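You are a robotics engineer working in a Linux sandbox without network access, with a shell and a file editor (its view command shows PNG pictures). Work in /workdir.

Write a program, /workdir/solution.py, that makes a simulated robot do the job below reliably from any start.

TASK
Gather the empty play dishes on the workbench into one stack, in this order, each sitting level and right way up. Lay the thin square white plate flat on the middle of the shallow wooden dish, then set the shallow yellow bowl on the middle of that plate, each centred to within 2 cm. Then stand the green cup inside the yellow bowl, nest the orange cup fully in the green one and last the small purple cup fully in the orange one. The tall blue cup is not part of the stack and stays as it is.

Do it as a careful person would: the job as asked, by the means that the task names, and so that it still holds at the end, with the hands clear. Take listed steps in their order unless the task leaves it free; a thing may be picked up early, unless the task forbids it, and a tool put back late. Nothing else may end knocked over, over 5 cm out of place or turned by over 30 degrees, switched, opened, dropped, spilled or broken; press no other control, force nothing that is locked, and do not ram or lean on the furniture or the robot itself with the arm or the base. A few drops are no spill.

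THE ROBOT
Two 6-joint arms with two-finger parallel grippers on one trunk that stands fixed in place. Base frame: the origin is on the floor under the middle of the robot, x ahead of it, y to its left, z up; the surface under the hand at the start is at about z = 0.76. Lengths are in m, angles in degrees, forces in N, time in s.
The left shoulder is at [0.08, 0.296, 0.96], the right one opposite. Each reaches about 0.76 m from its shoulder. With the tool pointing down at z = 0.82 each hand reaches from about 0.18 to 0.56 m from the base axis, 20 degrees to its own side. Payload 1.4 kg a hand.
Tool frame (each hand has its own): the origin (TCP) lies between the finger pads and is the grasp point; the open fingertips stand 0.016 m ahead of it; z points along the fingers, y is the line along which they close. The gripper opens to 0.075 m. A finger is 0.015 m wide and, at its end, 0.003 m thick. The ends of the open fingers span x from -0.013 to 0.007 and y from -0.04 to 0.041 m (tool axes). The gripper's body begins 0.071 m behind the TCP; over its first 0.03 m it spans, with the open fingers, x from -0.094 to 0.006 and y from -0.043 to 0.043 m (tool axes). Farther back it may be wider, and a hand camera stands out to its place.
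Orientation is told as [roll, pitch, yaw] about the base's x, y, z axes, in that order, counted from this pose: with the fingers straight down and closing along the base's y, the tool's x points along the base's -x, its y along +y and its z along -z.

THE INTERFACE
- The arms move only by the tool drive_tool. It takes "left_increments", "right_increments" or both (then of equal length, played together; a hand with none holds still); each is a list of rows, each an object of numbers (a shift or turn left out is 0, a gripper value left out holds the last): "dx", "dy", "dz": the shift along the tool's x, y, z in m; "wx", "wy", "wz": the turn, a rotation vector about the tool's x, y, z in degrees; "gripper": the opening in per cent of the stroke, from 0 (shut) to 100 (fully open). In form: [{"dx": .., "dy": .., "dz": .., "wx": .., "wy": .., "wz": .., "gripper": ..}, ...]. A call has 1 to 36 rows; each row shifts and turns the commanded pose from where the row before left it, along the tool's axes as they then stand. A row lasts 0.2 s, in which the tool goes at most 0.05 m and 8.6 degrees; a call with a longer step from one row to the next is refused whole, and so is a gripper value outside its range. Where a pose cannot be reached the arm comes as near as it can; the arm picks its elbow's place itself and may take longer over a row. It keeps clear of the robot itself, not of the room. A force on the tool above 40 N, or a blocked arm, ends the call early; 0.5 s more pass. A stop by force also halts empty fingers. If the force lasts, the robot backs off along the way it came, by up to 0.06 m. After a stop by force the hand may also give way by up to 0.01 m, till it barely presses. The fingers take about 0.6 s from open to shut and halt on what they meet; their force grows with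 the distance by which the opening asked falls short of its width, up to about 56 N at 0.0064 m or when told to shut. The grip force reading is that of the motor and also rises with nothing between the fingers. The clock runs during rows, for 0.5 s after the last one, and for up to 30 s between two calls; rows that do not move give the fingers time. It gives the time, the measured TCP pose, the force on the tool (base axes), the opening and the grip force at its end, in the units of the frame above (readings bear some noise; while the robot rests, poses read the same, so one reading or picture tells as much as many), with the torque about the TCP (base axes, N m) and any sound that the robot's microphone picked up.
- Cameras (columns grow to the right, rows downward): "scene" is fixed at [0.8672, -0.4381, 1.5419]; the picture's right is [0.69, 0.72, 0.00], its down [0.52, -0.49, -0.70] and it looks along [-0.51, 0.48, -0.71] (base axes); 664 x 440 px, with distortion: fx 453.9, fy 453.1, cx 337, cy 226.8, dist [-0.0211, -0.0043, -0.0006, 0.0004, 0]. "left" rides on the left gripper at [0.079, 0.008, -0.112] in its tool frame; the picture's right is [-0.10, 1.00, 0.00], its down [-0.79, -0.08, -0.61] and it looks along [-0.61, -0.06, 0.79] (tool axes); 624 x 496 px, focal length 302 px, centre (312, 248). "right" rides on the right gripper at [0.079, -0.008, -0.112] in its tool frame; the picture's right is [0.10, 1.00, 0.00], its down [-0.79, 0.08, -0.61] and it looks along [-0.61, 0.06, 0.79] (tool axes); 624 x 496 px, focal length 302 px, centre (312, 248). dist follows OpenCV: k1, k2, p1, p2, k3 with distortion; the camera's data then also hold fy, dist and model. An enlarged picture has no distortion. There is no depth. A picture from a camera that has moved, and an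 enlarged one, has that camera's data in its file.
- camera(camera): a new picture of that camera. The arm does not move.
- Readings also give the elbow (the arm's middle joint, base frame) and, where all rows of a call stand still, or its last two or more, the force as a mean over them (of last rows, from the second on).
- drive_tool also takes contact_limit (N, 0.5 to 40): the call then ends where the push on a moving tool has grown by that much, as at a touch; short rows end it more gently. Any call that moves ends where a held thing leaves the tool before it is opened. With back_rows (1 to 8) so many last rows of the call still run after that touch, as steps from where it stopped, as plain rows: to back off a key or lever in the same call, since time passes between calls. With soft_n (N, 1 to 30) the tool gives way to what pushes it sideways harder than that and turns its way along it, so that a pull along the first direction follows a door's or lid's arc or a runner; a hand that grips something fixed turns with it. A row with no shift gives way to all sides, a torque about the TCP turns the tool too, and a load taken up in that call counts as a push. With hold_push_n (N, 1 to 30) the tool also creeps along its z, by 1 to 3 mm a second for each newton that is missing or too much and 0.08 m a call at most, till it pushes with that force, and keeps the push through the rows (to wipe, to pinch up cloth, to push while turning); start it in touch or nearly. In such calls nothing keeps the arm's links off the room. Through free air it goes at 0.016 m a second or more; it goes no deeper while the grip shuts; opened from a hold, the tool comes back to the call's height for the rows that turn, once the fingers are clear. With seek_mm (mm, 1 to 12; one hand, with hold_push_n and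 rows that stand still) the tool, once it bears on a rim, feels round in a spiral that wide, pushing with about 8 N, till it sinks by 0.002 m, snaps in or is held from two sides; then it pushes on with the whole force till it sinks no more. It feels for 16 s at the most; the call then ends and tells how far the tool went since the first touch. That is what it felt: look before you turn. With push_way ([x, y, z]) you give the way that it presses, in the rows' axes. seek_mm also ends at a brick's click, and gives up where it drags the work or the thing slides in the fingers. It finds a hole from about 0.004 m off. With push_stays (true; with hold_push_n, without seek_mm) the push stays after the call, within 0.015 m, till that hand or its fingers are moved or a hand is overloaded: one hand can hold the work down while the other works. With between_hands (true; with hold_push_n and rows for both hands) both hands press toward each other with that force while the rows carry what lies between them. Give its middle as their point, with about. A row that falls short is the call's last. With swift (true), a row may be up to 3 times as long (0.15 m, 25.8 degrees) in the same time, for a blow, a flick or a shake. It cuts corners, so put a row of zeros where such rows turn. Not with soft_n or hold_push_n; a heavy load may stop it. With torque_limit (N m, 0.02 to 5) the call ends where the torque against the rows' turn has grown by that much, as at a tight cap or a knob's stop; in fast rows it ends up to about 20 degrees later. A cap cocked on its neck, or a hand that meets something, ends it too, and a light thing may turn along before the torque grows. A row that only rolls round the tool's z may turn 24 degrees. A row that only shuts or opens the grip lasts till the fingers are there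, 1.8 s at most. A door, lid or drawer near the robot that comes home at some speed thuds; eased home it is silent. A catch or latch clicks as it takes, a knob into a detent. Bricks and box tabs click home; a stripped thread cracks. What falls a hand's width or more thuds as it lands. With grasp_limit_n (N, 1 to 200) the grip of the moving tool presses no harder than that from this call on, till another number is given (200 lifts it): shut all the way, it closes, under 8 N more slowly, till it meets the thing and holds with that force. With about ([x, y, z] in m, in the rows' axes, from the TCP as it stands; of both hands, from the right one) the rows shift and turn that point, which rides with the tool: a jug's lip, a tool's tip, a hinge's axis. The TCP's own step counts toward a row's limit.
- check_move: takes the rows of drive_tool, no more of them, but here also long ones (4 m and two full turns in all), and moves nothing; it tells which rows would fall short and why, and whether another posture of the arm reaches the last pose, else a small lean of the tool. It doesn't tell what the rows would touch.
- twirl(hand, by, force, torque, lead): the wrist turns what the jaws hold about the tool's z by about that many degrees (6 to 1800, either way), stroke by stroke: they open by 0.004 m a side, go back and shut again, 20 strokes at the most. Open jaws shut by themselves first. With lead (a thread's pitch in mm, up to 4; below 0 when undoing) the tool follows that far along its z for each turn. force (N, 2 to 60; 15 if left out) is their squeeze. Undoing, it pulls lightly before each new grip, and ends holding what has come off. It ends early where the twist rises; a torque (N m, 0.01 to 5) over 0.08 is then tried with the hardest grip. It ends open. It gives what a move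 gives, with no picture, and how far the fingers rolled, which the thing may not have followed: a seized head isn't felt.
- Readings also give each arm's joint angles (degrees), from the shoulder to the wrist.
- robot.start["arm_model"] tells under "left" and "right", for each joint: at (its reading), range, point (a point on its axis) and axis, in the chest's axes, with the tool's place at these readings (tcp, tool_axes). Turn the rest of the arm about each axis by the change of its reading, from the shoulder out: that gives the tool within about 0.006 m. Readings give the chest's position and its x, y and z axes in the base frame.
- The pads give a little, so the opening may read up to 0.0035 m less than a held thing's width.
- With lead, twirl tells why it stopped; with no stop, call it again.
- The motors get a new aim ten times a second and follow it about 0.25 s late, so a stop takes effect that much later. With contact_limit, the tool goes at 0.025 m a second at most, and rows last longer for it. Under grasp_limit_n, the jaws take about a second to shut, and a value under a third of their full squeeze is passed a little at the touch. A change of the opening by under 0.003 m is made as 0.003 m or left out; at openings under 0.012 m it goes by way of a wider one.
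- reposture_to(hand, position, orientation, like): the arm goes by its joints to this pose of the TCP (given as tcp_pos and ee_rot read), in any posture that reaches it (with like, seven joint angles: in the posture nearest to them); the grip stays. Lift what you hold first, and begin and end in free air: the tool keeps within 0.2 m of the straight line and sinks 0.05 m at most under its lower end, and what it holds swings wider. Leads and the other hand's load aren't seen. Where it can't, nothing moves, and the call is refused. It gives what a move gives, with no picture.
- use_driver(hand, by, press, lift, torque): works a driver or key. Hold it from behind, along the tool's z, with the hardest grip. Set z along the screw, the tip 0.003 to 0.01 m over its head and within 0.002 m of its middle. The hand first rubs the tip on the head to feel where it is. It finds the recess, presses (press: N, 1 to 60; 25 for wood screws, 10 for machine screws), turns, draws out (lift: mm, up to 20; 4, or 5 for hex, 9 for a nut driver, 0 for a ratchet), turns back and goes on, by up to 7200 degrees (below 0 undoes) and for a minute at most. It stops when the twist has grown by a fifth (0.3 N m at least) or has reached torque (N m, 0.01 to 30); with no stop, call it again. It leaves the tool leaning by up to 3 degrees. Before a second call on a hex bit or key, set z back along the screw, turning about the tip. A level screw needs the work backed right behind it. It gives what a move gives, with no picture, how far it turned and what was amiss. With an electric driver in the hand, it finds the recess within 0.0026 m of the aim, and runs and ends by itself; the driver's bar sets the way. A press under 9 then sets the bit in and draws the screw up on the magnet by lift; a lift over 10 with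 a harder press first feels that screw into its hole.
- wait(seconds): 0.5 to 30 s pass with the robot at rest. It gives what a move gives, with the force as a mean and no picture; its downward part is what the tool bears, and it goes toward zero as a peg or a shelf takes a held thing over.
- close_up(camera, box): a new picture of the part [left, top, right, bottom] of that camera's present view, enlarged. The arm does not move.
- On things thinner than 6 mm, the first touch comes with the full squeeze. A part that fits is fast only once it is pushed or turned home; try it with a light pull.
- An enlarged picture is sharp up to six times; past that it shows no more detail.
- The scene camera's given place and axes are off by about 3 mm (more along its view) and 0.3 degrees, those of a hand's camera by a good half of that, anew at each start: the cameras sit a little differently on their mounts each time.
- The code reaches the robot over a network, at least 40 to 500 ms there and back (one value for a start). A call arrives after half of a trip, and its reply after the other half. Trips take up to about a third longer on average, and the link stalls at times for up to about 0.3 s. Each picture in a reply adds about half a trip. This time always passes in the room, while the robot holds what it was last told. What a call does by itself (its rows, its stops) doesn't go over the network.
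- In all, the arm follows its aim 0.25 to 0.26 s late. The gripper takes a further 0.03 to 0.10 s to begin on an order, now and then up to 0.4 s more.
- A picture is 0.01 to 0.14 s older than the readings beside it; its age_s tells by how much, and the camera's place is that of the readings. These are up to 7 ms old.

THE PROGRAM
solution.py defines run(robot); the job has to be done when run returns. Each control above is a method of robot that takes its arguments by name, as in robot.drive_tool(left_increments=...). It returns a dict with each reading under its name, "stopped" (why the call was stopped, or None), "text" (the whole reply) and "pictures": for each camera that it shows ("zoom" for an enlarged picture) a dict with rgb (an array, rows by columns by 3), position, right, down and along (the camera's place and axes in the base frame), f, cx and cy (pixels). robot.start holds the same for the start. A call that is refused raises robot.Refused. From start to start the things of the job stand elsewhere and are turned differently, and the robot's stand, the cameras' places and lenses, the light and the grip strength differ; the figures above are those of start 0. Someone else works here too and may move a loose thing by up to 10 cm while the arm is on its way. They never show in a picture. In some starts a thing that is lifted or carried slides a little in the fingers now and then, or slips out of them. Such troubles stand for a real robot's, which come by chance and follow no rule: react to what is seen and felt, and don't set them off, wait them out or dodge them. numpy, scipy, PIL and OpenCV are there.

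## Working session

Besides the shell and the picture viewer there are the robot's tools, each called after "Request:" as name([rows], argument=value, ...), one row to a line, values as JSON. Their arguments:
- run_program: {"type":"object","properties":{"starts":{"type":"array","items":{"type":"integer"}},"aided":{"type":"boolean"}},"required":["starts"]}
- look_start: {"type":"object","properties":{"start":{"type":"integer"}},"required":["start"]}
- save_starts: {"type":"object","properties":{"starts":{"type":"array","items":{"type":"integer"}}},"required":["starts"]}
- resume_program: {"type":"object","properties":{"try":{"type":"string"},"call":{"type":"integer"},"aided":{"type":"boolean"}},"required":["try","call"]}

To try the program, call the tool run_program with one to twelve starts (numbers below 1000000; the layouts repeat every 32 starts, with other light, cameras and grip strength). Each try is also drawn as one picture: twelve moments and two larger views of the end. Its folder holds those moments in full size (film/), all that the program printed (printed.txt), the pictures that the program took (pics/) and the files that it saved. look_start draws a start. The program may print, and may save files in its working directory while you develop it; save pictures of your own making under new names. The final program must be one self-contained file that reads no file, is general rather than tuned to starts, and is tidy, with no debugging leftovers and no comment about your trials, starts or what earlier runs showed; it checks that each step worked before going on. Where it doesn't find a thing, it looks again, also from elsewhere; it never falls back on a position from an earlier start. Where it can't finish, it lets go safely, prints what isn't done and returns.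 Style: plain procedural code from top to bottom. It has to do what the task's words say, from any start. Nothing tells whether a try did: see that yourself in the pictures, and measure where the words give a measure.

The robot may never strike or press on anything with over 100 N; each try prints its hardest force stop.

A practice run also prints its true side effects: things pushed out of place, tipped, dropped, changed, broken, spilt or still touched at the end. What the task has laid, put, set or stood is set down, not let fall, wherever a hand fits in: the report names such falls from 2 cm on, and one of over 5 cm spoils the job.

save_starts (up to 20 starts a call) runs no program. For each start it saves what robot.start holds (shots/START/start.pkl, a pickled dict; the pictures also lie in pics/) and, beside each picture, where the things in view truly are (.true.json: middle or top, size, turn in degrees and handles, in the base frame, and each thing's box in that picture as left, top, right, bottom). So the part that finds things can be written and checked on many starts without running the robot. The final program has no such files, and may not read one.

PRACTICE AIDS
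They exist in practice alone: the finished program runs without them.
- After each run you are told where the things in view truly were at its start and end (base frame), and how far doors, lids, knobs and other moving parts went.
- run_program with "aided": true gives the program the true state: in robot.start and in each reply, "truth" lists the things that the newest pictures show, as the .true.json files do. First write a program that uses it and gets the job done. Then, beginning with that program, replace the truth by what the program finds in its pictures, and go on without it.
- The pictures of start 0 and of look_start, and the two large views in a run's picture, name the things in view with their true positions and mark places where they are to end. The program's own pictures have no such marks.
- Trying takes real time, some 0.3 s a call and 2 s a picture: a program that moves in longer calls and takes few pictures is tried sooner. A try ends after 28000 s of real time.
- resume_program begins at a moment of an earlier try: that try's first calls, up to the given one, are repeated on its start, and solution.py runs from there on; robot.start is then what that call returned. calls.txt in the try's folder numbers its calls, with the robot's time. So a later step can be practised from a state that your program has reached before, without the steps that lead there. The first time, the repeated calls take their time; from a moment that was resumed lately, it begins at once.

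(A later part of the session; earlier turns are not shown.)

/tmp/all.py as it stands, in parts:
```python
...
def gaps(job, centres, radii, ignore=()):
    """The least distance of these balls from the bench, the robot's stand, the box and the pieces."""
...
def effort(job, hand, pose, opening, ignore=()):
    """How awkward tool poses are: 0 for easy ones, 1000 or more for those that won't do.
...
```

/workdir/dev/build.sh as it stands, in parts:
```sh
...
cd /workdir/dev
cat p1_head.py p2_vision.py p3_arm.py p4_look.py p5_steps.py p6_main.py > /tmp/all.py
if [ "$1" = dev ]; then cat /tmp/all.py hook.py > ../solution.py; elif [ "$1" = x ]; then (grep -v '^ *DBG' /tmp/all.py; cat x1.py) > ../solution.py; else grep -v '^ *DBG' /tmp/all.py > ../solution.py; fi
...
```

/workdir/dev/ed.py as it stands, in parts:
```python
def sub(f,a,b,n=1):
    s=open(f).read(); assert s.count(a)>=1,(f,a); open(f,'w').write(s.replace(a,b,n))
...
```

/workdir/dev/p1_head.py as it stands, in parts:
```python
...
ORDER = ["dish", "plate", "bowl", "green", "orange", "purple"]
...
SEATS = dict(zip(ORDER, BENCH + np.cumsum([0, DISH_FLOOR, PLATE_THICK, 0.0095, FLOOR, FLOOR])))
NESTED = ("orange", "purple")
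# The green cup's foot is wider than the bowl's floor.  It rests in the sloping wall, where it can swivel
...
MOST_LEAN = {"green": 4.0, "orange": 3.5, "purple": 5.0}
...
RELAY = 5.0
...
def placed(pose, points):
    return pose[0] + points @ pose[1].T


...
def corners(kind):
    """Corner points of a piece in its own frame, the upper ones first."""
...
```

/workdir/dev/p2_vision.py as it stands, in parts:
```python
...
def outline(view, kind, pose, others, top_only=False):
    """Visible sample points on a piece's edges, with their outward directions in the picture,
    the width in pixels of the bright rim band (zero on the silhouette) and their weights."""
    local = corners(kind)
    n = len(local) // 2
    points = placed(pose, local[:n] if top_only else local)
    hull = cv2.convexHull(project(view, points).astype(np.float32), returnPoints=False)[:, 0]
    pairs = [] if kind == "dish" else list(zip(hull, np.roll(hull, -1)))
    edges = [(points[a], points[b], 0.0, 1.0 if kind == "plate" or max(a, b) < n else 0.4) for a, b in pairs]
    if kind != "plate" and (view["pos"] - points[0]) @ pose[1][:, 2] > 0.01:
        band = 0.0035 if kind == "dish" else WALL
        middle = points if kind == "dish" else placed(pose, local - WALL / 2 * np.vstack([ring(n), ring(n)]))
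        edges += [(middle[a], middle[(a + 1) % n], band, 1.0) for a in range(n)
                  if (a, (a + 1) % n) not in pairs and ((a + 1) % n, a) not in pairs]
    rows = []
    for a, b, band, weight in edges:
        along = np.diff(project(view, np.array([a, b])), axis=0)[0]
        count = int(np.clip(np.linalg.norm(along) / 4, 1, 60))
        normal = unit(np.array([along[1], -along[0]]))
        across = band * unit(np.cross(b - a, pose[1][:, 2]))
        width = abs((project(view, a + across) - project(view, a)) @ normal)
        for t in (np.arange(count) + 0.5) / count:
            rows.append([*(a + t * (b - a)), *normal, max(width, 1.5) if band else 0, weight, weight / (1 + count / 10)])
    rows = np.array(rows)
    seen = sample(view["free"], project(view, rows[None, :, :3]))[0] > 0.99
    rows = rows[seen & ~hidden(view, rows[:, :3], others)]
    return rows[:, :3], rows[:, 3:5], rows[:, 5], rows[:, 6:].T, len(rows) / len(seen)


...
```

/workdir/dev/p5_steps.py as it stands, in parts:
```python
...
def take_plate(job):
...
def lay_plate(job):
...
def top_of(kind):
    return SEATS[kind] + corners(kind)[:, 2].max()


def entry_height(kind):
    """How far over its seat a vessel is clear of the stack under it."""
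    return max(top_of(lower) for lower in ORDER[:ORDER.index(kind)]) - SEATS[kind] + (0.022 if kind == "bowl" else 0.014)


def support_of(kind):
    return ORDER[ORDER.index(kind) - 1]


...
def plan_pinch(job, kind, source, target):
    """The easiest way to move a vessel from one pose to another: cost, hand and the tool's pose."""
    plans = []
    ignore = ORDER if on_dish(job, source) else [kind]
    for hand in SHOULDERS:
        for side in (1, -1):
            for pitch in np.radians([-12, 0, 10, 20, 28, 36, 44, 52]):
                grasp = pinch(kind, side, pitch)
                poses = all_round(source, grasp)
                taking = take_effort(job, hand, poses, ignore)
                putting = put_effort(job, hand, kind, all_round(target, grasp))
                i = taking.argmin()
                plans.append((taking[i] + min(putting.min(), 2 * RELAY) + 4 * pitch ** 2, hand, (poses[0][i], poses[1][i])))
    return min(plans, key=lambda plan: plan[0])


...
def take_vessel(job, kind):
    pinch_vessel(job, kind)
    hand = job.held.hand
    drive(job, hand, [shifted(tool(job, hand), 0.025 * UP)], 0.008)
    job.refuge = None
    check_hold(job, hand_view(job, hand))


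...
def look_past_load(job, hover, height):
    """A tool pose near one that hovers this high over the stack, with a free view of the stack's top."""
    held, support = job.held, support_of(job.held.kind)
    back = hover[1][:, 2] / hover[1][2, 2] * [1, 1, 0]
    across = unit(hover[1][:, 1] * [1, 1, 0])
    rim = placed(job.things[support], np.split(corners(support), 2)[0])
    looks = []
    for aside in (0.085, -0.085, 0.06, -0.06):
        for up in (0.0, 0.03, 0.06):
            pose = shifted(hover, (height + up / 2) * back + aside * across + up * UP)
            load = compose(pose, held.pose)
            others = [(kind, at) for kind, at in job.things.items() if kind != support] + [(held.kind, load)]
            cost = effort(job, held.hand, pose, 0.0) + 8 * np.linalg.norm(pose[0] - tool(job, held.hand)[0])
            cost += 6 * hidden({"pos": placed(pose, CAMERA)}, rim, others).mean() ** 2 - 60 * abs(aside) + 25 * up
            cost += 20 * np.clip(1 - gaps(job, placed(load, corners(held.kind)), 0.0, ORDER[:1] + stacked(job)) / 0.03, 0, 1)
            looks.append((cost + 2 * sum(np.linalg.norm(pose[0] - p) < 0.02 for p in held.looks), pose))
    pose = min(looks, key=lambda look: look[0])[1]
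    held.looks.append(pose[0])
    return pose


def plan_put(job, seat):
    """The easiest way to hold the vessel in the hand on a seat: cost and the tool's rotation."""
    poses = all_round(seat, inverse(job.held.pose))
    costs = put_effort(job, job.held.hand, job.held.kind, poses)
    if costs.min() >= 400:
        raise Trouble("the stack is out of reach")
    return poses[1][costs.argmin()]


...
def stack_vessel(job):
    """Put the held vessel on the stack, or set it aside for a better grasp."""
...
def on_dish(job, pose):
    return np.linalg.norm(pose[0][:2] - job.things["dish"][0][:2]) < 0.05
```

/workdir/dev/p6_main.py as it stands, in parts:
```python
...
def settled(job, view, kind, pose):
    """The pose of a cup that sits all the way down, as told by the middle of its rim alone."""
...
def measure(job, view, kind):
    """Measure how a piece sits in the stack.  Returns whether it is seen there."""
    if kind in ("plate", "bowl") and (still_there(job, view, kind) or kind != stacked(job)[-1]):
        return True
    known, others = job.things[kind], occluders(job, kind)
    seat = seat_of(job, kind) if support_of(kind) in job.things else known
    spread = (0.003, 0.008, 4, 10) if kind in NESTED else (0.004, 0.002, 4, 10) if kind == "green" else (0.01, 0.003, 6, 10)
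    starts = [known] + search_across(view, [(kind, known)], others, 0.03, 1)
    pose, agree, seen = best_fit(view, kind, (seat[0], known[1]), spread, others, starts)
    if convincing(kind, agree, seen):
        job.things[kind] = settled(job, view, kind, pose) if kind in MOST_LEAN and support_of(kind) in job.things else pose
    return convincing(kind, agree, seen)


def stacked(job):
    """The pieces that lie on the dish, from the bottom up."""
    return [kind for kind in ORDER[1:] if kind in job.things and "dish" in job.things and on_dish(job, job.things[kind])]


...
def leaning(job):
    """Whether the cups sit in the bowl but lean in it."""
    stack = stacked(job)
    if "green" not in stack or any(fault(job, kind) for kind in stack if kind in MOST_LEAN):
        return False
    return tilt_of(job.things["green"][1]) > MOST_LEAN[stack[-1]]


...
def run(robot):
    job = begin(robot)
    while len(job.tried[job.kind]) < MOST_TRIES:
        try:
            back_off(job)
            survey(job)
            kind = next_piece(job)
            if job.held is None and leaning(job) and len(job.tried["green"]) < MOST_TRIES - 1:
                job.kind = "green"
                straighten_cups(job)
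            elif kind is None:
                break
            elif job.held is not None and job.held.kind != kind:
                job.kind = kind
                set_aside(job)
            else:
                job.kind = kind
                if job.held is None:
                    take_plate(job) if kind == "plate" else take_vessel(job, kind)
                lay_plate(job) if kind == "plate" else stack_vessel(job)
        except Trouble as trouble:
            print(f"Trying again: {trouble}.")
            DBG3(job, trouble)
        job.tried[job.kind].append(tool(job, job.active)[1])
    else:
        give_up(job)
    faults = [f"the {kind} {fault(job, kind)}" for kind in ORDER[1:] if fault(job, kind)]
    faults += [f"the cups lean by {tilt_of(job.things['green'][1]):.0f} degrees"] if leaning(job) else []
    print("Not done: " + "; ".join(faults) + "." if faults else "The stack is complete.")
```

```bash
cd /workdir/dev; python3 - <<'E'
exec(open('ed.py').read())
sub('p2_vision.py','''        for t in (np.arange(count) + 0.5) / count:
            rows.append([*(a + t * (b - a)), *normal, max(width, 1.5) if band else 0, weight, weight / (1 + count / 10)])
''','''        traits = [*normal, max(width, 1.5) if band else 0, weight, weight / (1 + count / 10)]
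        rows += [[*(a + t * (b - a)), *traits] for t in (np.arange(count) + 0.5) / count]
''')
sub('p5_steps.py','''    return max(top_of(lower) for lower in ORDER[:ORDER.index(kind)]) - SEATS[kind] + (0.022 if kind == "bowl" else 0.014)
''','''    top = max(top_of(lower) for lower in ORDER[:ORDER.index(kind)])
    return top - SEATS[kind] + (0.022 if kind == "bowl" else 0.014)
''')
sub('p5_steps.py','''                plans.append((taking[i] + min(putting.min(), 2 * RELAY) + 4 * pitch ** 2, hand, (poses[0][i], poses[1][i])))
''','''                cost = taking[i] + min(putting.min(), 2 * RELAY) + 4 * pitch ** 2
                plans.append((cost, hand, (poses[0][i], poses[1][i])))
''')
sub('p5_steps.py','''            cost += 20 * np.clip(1 - gaps(job, placed(load, corners(held.kind)), 0.0, ORDER[:1] + stacked(job)) / 0.03, 0, 1)
''','''            gap = gaps(job, placed(load, corners(held.kind)), 0.0, ["dish"] + stacked(job))
            cost += 20 * np.clip(1 - gap / 0.03, 0, 1)
''')
sub('p6_main.py','''    spread = (0.003, 0.008, 4, 10) if kind in NESTED else (0.004, 0.002, 4, 10) if kind == "green" else (0.01, 0.003, 6, 10)
''','''    spread = (0.003, 0.008, 4, 10) if kind in NESTED else (0.004, 0.002, 4, 10)
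    if kind not in CUPS:
        spread = (0.01, 0.003, 6, 10)
''')
sub('p6_main.py','''        job.things[kind] = settled(job, view, kind, pose) if kind in MOST_LEAN and support_of(kind) in job.things else pose
''','''        supported = kind in CUPS and support_of(kind) in job.things
        job.things[kind] = settled(job, view, kind, pose) if supported else pose
''')
sub('p6_main.py','''    return [kind for kind in ORDER[1:] if kind in job.things and "dish" in job.things and on_dish(job, job.things[kind])]
''','''    if "dish" not in job.things:
        return []
    return [kind for kind in ORDER[1:] if kind in job.things and on_dish(job, job.things[kind])]
''')
sub('p6_main.py','for kind in stack if kind in MOST_LEAN','for kind in stack if kind in CUPS')
sub('p1_head.py','NESTED = ("orange", "purple")','CUPS, NESTED = ORDER[3:], ORDER[4:]')
sub('p6_main.py','''            else:
                job.kind = kind
                if job.held is None:
                    take_plate(job) if kind == "plate" else take_vessel(job, kind)
                lay_plate(job) if kind == "plate" else stack_vessel(job)
''','''            elif kind == "plate":
                job.kind = kind
                if job.held is None:
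                    take_plate(job)
                lay_plate(job)
            else:
                job.kind = kind
                if job.held is None:
                    take_vessel(job, kind)
                stack_vessel(job)
''')
sub('p5_steps.py','''    """The easiest way to hold the vessel in the hand on a seat: cost and the tool's rotation."""''','''    """The tool's rotation that holds the vessel in the hand on a seat with the least effort."""''')
E
awk 'length>120{print FILENAME":"FNR": "length}' p?_*.py; ./build.sh dev
```

```text
1516 ../solution.py
```

Request:
run_program(starts=[100,101,102,103,104,105,106,107])

```text
start 100: the program ran to its end; ended at 406 s after 209 calls; force stops 0; side effects: none; picture: runs/040_start100/film.png
truly, at the start (base frame, m): art tile middle [0.55, -0.25, 0.862], turned 90.0 degrees; coin dish middle [0.572, -0.088, 0.766], turned 13.0 degrees; bubble trough middle [0.613, 0.167, 0.781], turned 9.0 degrees; big nesting cup middle [0.464, 0.353, 0.79], turned 98.0 degrees; bubble cup top [0.613, 0.167, 0.764], turned 9.0 degrees; middle nesting cup middle [0.411, -0.099, 0.788], turned -75.0 degrees; nest cup top [0.464, 0.353, 0.764], turned 98.0 degrees; small nesting cup middle [0.391, 0.126, 0.786], turned 161.0 degrees; nest cup top [0.411, -0.099, 0.764], turned -75.0 degrees; plastic cup middle [0.55, -0.25, 0.81], turned 90.0 degrees
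truly, at the end (base frame, m): art tile middle [0.577, -0.09, 0.766], turned 90.0 degrees; coin dish middle [0.572, -0.088, 0.766], turned 12.0 degrees; bubble trough middle [0.577, -0.094, 0.789], turned -34.0 degrees; big nesting cup middle [0.576, -0.094, 0.807], turned -9.0 degrees; bubble cup top [0.577, -0.094, 0.772], turned -34.0 degrees; middle nesting cup middle [0.574, -0.094, 0.809], turned -141.0 degrees; small nesting cup middle [0.574, -0.094, 0.811], turned 176.0 degrees; nest cup top [0.576, -0.094, 0.784], turned -141.0 degrees
truly, parts that move: disc polisher lid turns from 0 (shut) to 100 (open) degrees: -0 at the start, -0 to -0 on the way, -0 at the end; counting coin bank reset button slides from 0 (shut) to 3 (open) mm: -0 at the start, -0 to -0 on the way, -0 at the end; disc polisher crank turns from 0 (shut) to 360 (open) degrees: 0 at the start, 0 to 0 on the way, 0 at the end; cell tester test button slides from 0 (shut) to 3 (open) mm: -0 at the start, -0 to -0 on the way, -0 at the end; cell tester contact flap turns from 0 (shut) to 115 (open) degrees: -0 at the start, -0 to -0 on the way, -0 at the end; orange bench drawer slides from 0 (shut) to 400 (open) mm: 0 at the start, 0 to 0 on the way, 0 at the end; toy safe number button slides from 0 (shut) to 3 (open) mm: -0 at the start, -0 to -0 on the way, -0 at the end; circuit board contact flap turns from 0 (shut) to 115 (open) degrees: -0 at the start, -0 to -0 on the way, -0 at the end
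308s v52 Trying again: the green is not in the fingers.
346s v59 Trying again: the orange is not where it was.
359s v62 Trying again: the orange is not where it was.
405s v70 The stack is complete.

start 101: the program ran to its end; ended at 342 s after 200 calls; force stops 0; side effects: none; picture: runs/040_start101/film.png
truly, at the start (base frame, m): art tile middle [0.6, -0.25, 0.862], turned 90.0 degrees; coin dish middle [0.552, 0.117, 0.766], turned 8.0 degrees; bubble trough middle [0.565, 0.394, 0.781], turned -78.0 degrees; big nesting cup middle [0.433, 0.398, 0.79], turned -66.0 degrees; bubble cup top [0.565, 0.394, 0.764], turned -78.0 degrees; middle nesting cup middle [0.412, 0.178, 0.788], turned 12.0 degrees; small nesting cup middle [0.489, 0.279, 0.786], turned 23.0 degrees; plastic cup middle [0.6, -0.25, 0.81], turned 90.0 degrees
truly, at the end (base frame, m): art tile middle [0.555, 0.129, 0.766], turned 93.0 degrees; coin dish middle [0.552, 0.117, 0.766], turned 8.0 degrees; bubble trough middle [0.563, 0.132, 0.789], turned -94.0 degrees; big nesting cup middle [0.563, 0.132, 0.807], turned -11.0 degrees; bubble cup top [0.563, 0.132, 0.772], turned -94.0 degrees; middle nesting cup middle [0.562, 0.131, 0.809], turned 106.0 degrees; nest cup top [0.563, 0.131, 0.781], turned -11.0 degrees; small nesting cup middle [0.561, 0.132, 0.811], turned 79.0 degrees; nest cup top [0.562, 0.131, 0.784], turned 106.0 degrees
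truly, parts that move: cell tester test button slides from 0 (shut) to 3 (open) mm: -0 at the start, -0 to -0 on the way, -0 at the end; circuit board contact flap turns from 0 (shut) to 115 (open) degrees: -0 at the start, -0 to -0 on the way, -0 at the end; cell tester contact flap turns from 0 (shut) to 115 (open) degrees: -0 at the start, -0 to -0 on the way, -0 at the end; disc polisher lid turns from 0 (shut) to 100 (open) degrees: -0 at the start, -0 to -0 on the way, -0 at the end; disc polisher crank turns from 0 (shut) to 360 (open) degrees: 0 at the start, 0 to 0 on the way, 0 at the end; orange bench drawer slides from 0 (shut) to 400 (open) mm: 0 at the start, 0 to 0 on the way, 0 at the end; toy safe number button slides from 0 (shut) to 3 (open) mm: -0 at the start, -0 to -0 on the way, -0 at the end; counting coin bank reset button slides from 0 (shut) to 3 (open) mm: -0 at the start, -0 to -0 on the way, -0 at the end
342s v67 The stack is complete.

start 102: the program ran to its end; ended at 417 s after 257 calls; force stops 0; side effects: nest cup is still touched; picture: runs/040_start102/film.png
truly, at the start (base frame, m): art tile middle [0.6, -0.3, 0.862], turned 90.0 degrees; coin dish middle [0.562, 0.05, 0.766], turned 113.0 degrees; bubble trough middle [0.592, 0.337, 0.781], turned -159.0 degrees; big nesting cup middle [0.465, 0.34, 0.79], turned 88.0 degrees; bubble cup top [0.592, 0.337, 0.764], turned -159.0 degrees; middle nesting cup middle [0.416, 0.054, 0.788], turned 160.0 degrees; nest cup top [0.465, 0.34, 0.764], turned 88.0 degrees; small nesting cup middle [0.428, 0.251, 0.786], turned 13.0 degrees; nest cup top [0.416, 0.054, 0.764], turned 160.0 degrees; plastic cup middle [0.6, -0.3, 0.81], turned 90.0 degrees
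truly, at the end (base frame, m): art tile middle [0.559, 0.058, 0.766], turned 104.0 degrees; coin dish middle [0.562, 0.05, 0.766], turned 113.0 degrees; bubble trough middle [0.564, 0.054, 0.789], turned 129.0 degrees; big nesting cup middle [0.564, 0.054, 0.807], turned 130.0 degrees; bubble cup top [0.564, 0.054, 0.772], turned 129.0 degrees; middle nesting cup middle [0.565, 0.055, 0.809], turned -158.0 degrees; nest cup top [0.563, 0.055, 0.781], turned 130.0 degrees; small nesting cup middle [0.425, 0.248, 0.821], turned 22.0 degrees; nest cup top [0.564, 0.055, 0.785], turned -158.0 degrees; game disc middle [0.74, 0.241, 0.791], turned -90.0 degrees; disc stand middle [0.74, 0.241, 0.778], turned 90.0 degrees; orange bench drawer middle [0.599, 0.21, 0.584], slid to 0.0 (shut 0.0, open 0.4); disc polisher lid middle [0.756, 0.061, 0.849], turned to -0.0 degrees (shut 0.0, open 100.0); disc polisher middle [0.76, 0.061, 0.801], turned -90.0 degrees; disc polisher crank middle [0.76, -0.04, 0.822], turned to 0.0 degrees (shut 0.0, open 360.0)
truly, parts that move: cell tester test button slides from 0 (shut) to 3 (open) mm: -0 at the start, -0 to -0 on the way, -0 at the end; circuit board contact flap turns from 0 (shut) to 115 (open) degrees: -0 at the start, -0 to -0 on the way, -0 at the end; cell tester contact flap turns from 0 (shut) to 115 (open) degrees: -0 at the start, -0 to -0 on the way, -0 at the end; disc polisher lid turns from 0 (shut) to 100 (open) degrees: -0 at the start, -0 to -0 on the way, -0 at the end; disc polisher crank turns from 0 (shut) to 360 (open) degrees: 0 at the start, 0 to 0 on the way, 0 at the end; orange bench drawer slides from 0 (shut) to 400 (open) mm: 0 at the start, 0 to 0 on the way, 0 at the end; toy safe number button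 slides from 0 (shut) to 3 (open) mm: -0 at the start, -0 to -0 on the way, -0 at the end; counting coin bank reset button slides from 0 (shut) to 3 (open) mm: -0 at the start, -0 to -0 on the way, -0 at the end
257s v59 Trying again: the orange is not where it was.
361s v79 Trying again: the orange is not where it was.
369s v89 Trying again: there is no room to set the purple down.
377s v92 Trying again: there is no room to set the purple down.
381s v95 Trying again: there is no room to set the purple down.
386s v98 Trying again: there is no room to set the purple down.
390s v101 Trying again: there is no room to set the purple down.
394s v104 Trying again: there is no room to set the purple down.
398s v107 Trying again: there is no room to set the purple down.
402s v110 Trying again: there is no room to set the purple down.
406s v113 Trying again: there is no room to set the purple down.
410s v114 Could not let go: there is no room to set the purple down.
413s v115 Could not let go: there is no room to set the purple down.
416s v116 Could not let go: there is no room to set the purple down.
416s v116 Not done: the plate is not in the stack; the bowl is not in the stack; the green is not in the stack; the orange is not in the stack; the purple is not in the stack.

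start 103: the program ran to its end; ended at 452 s after 254 calls; force stops 0; side effects: nest cup tipped; picture: runs/040_start103/film.png
truly, at the start (base frame, m): art tile middle [0.5, -0.25, 0.862], turned 90.0 degrees; coin dish middle [0.46, -0.084, 0.766], turned 90.0 degrees; bubble trough middle [0.479, 0.067, 0.781], turned -67.0 degrees; big nesting cup middle [0.331, 0.151, 0.79], turned 25.0 degrees; bubble cup top [0.479, 0.067, 0.764], turned -67.0 degrees; middle nesting cup middle [0.315, -0.09, 0.788], turned 138.0 degrees; nest cup top [0.331, 0.151, 0.764], turned 25.0 degrees; small nesting cup middle [0.317, 0.033, 0.786], turned 2.0 degrees; nest cup top [0.315, -0.09, 0.764], turned 138.0 degrees; plastic cup middle [0.5, -0.25, 0.81], turned 90.0 degrees; rechargeable cell middle [0.597, -0.345, 0.791], turned -90.0 degrees; game disc middle [0.64, 0.066, 0.791], turned -90.0 degrees; disc stand middle [0.64, 0.066, 0.778], turned 90.0 degrees; circuit board contact flap middle [0.66, -0.452, 0.83], turned to -0.0 degrees (shut 0.0, open 115.0)
truly, at the end (base frame, m): art tile middle [0.464, -0.094, 0.766], turned 97.0 degrees; coin dish middle [0.46, -0.084, 0.766], turned 90.0 degrees; bubble trough middle [0.473, -0.087, 0.789], turned -39.0 degrees; big nesting cup middle [-0.354, -0.996, 0.038], turned 174.0 degrees; bubble cup top [0.473, -0.087, 0.772], turned -39.0 degrees; middle nesting cup middle [0.36, -0.219, 0.788], turned 107.0 degrees; nest cup top [-0.353, -0.97, 0.036], turned 174.0 degrees; small nesting cup middle [0.309, 0.035, 0.786], turned -15.0 degrees; nest cup top [0.36, -0.219, 0.764], turned 107.0 degrees; plastic cup middle [0.5, -0.25, 0.81], turned 90.0 degrees; circuit board contact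 flap middle [0.66, -0.452, 0.83], turned to -0.0 degrees (shut 0.0, open 115.0)
truly, parts that move: circuit board contact flap turns from 0 (shut) to 115 (open) degrees: -0 at the start, -0 to -0 on the way, -0 at the end; disc polisher lid turns from 0 (shut) to 100 (open) degrees: -0 at the start, -0 to -0 on the way, -0 at the end; counting coin bank reset button slides from 0 (shut) to 3 (open) mm: -0 at the start, -0 to -0 on the way, -0 at the end; cell tester contact flap turns from 0 (shut) to 115 (open) degrees: -0 at the start, -0 to -0 on the way, -0 at the end; cell tester test button slides from 0 (shut) to 3 (open) mm: -0 at the start, -0 to -0 on the way, -0 at the end; disc polisher crank turns from 0 (shut) to 360 (open) degrees: 0 at the start, 0 to 0 on the way, -0 at the end; orange bench drawer slides from 0 (shut) to 400 (open) mm: 0 at the start, 0 to 0 on the way, 0 at the end
277s v55 Trying again: the green is not where it was.
342s v69 Trying again: the green is not found.
378s v80 Trying again: the green is not found.
413s v92 Trying again: the green is not found.
449s v104 Trying again: the green is not found.
452s v104 Not done: the green is not in the stack; the orange is not in the stack; the purple is not in the stack.

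start 104: the program ran to its end; ended at 163 s after 118 calls; force stops 0; side effects: none; picture: runs/040_start104/film.png
truly, at the start (base frame, m): art tile middle [0.6, -0.2, 0.862], turned 90.0 degrees; coin dish middle [0.534, 0.059, 0.766], turned 13.0 degrees; bubble trough middle [0.598, 0.389, 0.781], turned -162.0 degrees; big nesting cup middle [0.442, 0.508, 0.79], turned -49.0 degrees; bubble cup top [0.598, 0.389, 0.764], turned -162.0 degrees; middle nesting cup middle [0.452, 0.352, 0.788], turned -173.0 degrees; nest cup top [0.442, 0.508, 0.764], turned -49.0 degrees; small nesting cup middle [0.543, 0.273, 0.786], turned 90.0 degrees; nest cup top [0.452, 0.352, 0.764], turned -173.0 degrees; plastic cup middle [0.6, -0.2, 0.81], turned 90.0 degrees; rechargeable cell middle [0.697, -0.295, 0.791], turned -90.0 degrees; cell tester test button middle [0.71, -0.2, 0.789], slid to -0.0 (shut 0.0, open 0.003); rechargeable cell middle [0.739, -0.295, 0.791], turned -90.0 degrees; circuit board contact flap middle [0.76, -0.402, 0.83], turned to -0.0 degrees (shut 0.0, open 115.0); cell rack middle [0.76, -0.295, 0.769], turned -90.0 degrees; cell tester middle [0.75, -0.2, 0.798], turned -90.0 degrees
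truly, at the end (base frame, m): art tile middle [0.6, -0.2, 0.862], turned 90.0 degrees; coin dish middle [0.534, 0.059, 0.766], turned 13.0 degrees; bubble trough middle [0.598, 0.389, 0.781], turned -162.0 degrees; big nesting cup middle [0.442, 0.508, 0.79], turned -49.0 degrees; bubble cup top [0.598, 0.389, 0.764], turned -162.0 degrees; middle nesting cup middle [0.452, 0.352, 0.788], turned -173.0 degrees; small nesting cup middle [0.543, 0.273, 0.786], turned 90.0 degrees; nest cup top [0.452, 0.352, 0.764], turned -173.0 degrees
truly, parts that move: cell tester test button slides from 0 (shut) to 3 (open) mm: -0 at the start, -0 to -0 on the way, -0 at the end; circuit board contact flap turns from 0 (shut) to 115 (open) degrees: -0 at the start, -0 to -0 on the way, -0 at the end; cell tester contact flap turns from 0 (shut) to 115 (open) degrees: -0 at the start, -0 to -0 on the way, -0 at the end; disc polisher lid turns from 0 (shut) to 100 (open) degrees: -0 at the start, -0 to -0 on the way, -0 at the end
38s v38 Trying again: no hand can both take and lay the plate.
74s v54 Trying again: the plate is not where it was.
101s v69 Trying again: no hand can both take and lay the plate.
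110s v71 Trying again: no hand can both take and lay the plate.
110s v73 Trying again: no hand can both take and lay the plate.
129s v88 Trying again: no hand can both take and lay the plate.
153s v103 Trying again: no hand can both take and lay the plate.
162s v103 Not done: the plate is not in the stack; the bowl is not in the stack; the green is not in the stack; the orange is not in the stack; the purple is not in the stack.

start 105: the program ran to its end; ended at 504 s after 261 calls; force stops 0; side effects: none; picture: runs/040_start105/film.png
truly, at the start (base frame, m): art tile middle [0.55, -0.25, 0.862], turned 90.0 degrees; coin dish middle [0.53, -0.009, 0.766], turned 162.0 degrees; bubble trough middle [0.554, 0.225, 0.781], turned 170.0 degrees; big nesting cup middle [0.428, 0.395, 0.79], turned -7.0 degrees; bubble cup top [0.554, 0.225, 0.764], turned 170.0 degrees; middle nesting cup middle [0.392, 0.166, 0.788], turned 35.0 degrees; nest cup top [0.428, 0.395, 0.764], turned -7.0 degrees; small nesting cup middle [0.367, 0.296, 0.786], turned -4.0 degrees; nest cup top [0.392, 0.166, 0.764], turned 35.0 degrees; plastic cup middle [0.55, -0.25, 0.81], turned 90.0 degrees; rechargeable cell middle [0.647, -0.345, 0.791], turned -90.0 degrees; game disc middle [0.69, 0.276, 0.791], turned -90.0 degrees
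truly, at the end (base frame, m): art tile middle [0.538, -0.028, 0.766], turned 72.0 degrees; coin dish middle [0.53, -0.009, 0.766], turned 162.0 degrees; bubble trough middle [0.529, -0.023, 0.789], turned 108.0 degrees; big nesting cup middle [0.53, -0.023, 0.807], turned 35.0 degrees; bubble cup top [0.529, -0.023, 0.772], turned 108.0 degrees; middle nesting cup middle [0.528, -0.024, 0.809], turned 8.0 degrees; nest cup top [0.529, -0.024, 0.781], turned 35.0 degrees; small nesting cup middle [0.528, -0.024, 0.811], turned -129.0 degrees; nest cup top [0.528, -0.024, 0.785], turned 8.0 degrees
truly, parts that move: disc polisher lid turns from 0 (shut) to 100 (open) degrees: -0 at the start, -0 to -0 on the way, -0 at the end; disc polisher crank turns from 0 (shut) to 360 (open) degrees: 0 at the start, 0 to 0 on the way, 0 at the end; counting coin bank reset button slides from 0 (shut) to 3 (open) mm: -0 at the start, -0 to -0 on the way, -0 at the end; cell tester test button slides from 0 (shut) to 3 (open) mm: -0 at the start, -0 to -0 on the way, -0 at the end; cell tester contact flap turns from 0 (shut) to 115 (open) degrees: -0 at the start, -0 to -0 on the way, -0 at the end; orange bench drawer slides from 0 (shut) to 400 (open) mm: 0 at the start, 0 to 0 on the way, 0 at the end; toy safe number button slides from 0 (shut) to 3 (open) mm: -0 at the start, -0 to -0 on the way, -0 at the end; circuit board contact flap turns from 0 (shut) to 115 (open) degrees: -0 at the start, -0 to -0 on the way, -0 at the end
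297s v52 Trying again: the green is not where it was.
503s v84 Not done: the plate is off the middle.

start 106: the program ran to its end; ended at 420 s after 224 calls; force stops 0; side effects: none; picture: runs/040_start106/film.png
truly, at the start (base frame, m): art tile middle [0.55, -0.25, 0.862], turned 90.0 degrees; coin dish middle [0.519, -0.071, 0.766], turned -67.0 degrees; bubble trough middle [0.55, 0.11, 0.781], turned 90.0 degrees; big nesting cup middle [0.48, 0.234, 0.79], turned -80.0 degrees; bubble cup top [0.55, 0.11, 0.764], turned 90.0 degrees; middle nesting cup middle [0.357, -0.028, 0.788], turned 82.0 degrees; nest cup top [0.48, 0.234, 0.764], turned -80.0 degrees; small nesting cup middle [0.374, 0.08, 0.786], turned -99.0 degrees; nest cup top [0.357, -0.028, 0.764], turned 82.0 degrees; plastic cup middle [0.55, -0.25, 0.81], turned 90.0 degrees
truly, at the end (base frame, m): art tile middle [0.524, -0.079, 0.766], turned 120.0 degrees; coin dish middle [0.519, -0.071, 0.766], turned -67.0 degrees; bubble trough middle [0.528, -0.083, 0.789], turned 61.0 degrees; big nesting cup middle [0.529, -0.083, 0.807], turned -59.0 degrees; bubble cup top [0.528, -0.083, 0.772], turned 61.0 degrees; middle nesting cup middle [0.53, -0.083, 0.808], turned 109.0 degrees; nest cup top [0.527, -0.083, 0.781], turned -59.0 degrees; small nesting cup middle [0.532, -0.082, 0.81], turned -122.0 degrees; nest cup top [0.528, -0.083, 0.784], turned 109.0 degrees
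truly, parts that move: disc polisher lid turns from 0 (shut) to 100 (open) degrees: -0 at the start, -0 to -0 on the way, -0 at the end; counting coin bank reset button slides from 0 (shut) to 3 (open) mm: -0 at the start, -0 to -0 on the way, -0 at the end; disc polisher crank turns from 0 (shut) to 360 (open) degrees: 0 at the start, 0 to 0 on the way, 0 at the end; cell tester test button slides from 0 (shut) to 3 (open) mm: -0 at the start, -0 to -0 on the way, -0 at the end; cell tester contact flap turns from 0 (shut) to 115 (open) degrees: -0 at the start, -0 to -0 on the way, -0 at the end; orange bench drawer slides from 0 (shut) to 400 (open) mm: 0 at the start, 0 to 0 on the way, 0 at the end; circuit board contact flap turns from 0 (shut) to 115 (open) degrees: -0 at the start, -0 to -0 on the way, -0 at the end
376s v61 Trying again: the orange is not where it was.
419s v69 The stack is complete.

start 107: the program ran to its end; ended at 358 s after 199 calls; force stops 0; side effects: none; picture: runs/040_start107/film.png
truly, at the start (base frame, m): art tile middle [0.55, -0.25, 0.862], turned 90.0 degrees; coin dish middle [0.506, 0.174, 0.766], turned -94.0 degrees; bubble trough middle [0.549, 0.31, 0.781], turned -177.0 degrees; big nesting cup middle [0.409, 0.329, 0.79], turned -169.0 degrees; bubble cup top [0.549, 0.31, 0.764], turned -177.0 degrees; middle nesting cup middle [0.372, 0.087, 0.788], turned 46.0 degrees; nest cup top [0.409, 0.329, 0.764], turned -169.0 degrees; small nesting cup middle [0.376, 0.229, 0.786], turned 152.0 degrees; plastic cup middle [0.55, -0.25, 0.81], turned 90.0 degrees; rechargeable cell middle [0.647, -0.345, 0.791], turned -90.0 degrees; cell tester test button middle [0.66, -0.25, 0.789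], slid to -0.0 (shut 0.0, open 0.003); rechargeable cell middle [0.689, -0.345, 0.791], turned -90.0 degrees
truly, at the end (base frame, m): art tile middle [0.516, 0.164, 0.766], turned 89.0 degrees; coin dish middle [0.506, 0.174, 0.766], turned -94.0 degrees; bubble trough middle [0.516, 0.165, 0.789], turned -179.0 degrees; big nesting cup middle [0.516, 0.166, 0.807], turned -98.0 degrees; middle nesting cup middle [0.515, 0.167, 0.809], turned 67.0 degrees; small nesting cup middle [0.514, 0.166, 0.811], turned -18.0 degrees
truly, parts that move: cell tester test button slides from 0 (shut) to 3 (open) mm: -0 at the start, -0 to -0 on the way, -0 at the end; disc polisher lid turns from 0 (shut) to 100 (open) degrees: -0 at the start, -0 to -0 on the way, -0 at the end; disc polisher crank turns from 0 (shut) to 360 (open) degrees: 0 at the start, 0 to 0 on the way, 0 at the end; counting coin bank reset button slides from 0 (shut) to 3 (open) mm: -0 at the start, -0 to -0 on the way, -0 at the end; toy safe number button slides from 0 (shut) to 3 (open) mm: -0 at the start, -0 to -0 on the way, -0 at the end; cell tester contact flap turns from 0 (shut) to 115 (open) degrees: -0 at the start, -0 to -0 on the way, -0 at the end; orange bench drawer slides from 0 (shut) to 400 (open) mm: 0 at the start, 0 to 0 on the way, 0 at the end; yellow bench drawer slides from 0 (shut) to 400 (open) mm: 0 at the start, 0 to 0 on the way, 0 at the end
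190s v39 Trying again: the orange is not where it was.
358s v69 The stack is complete.
```

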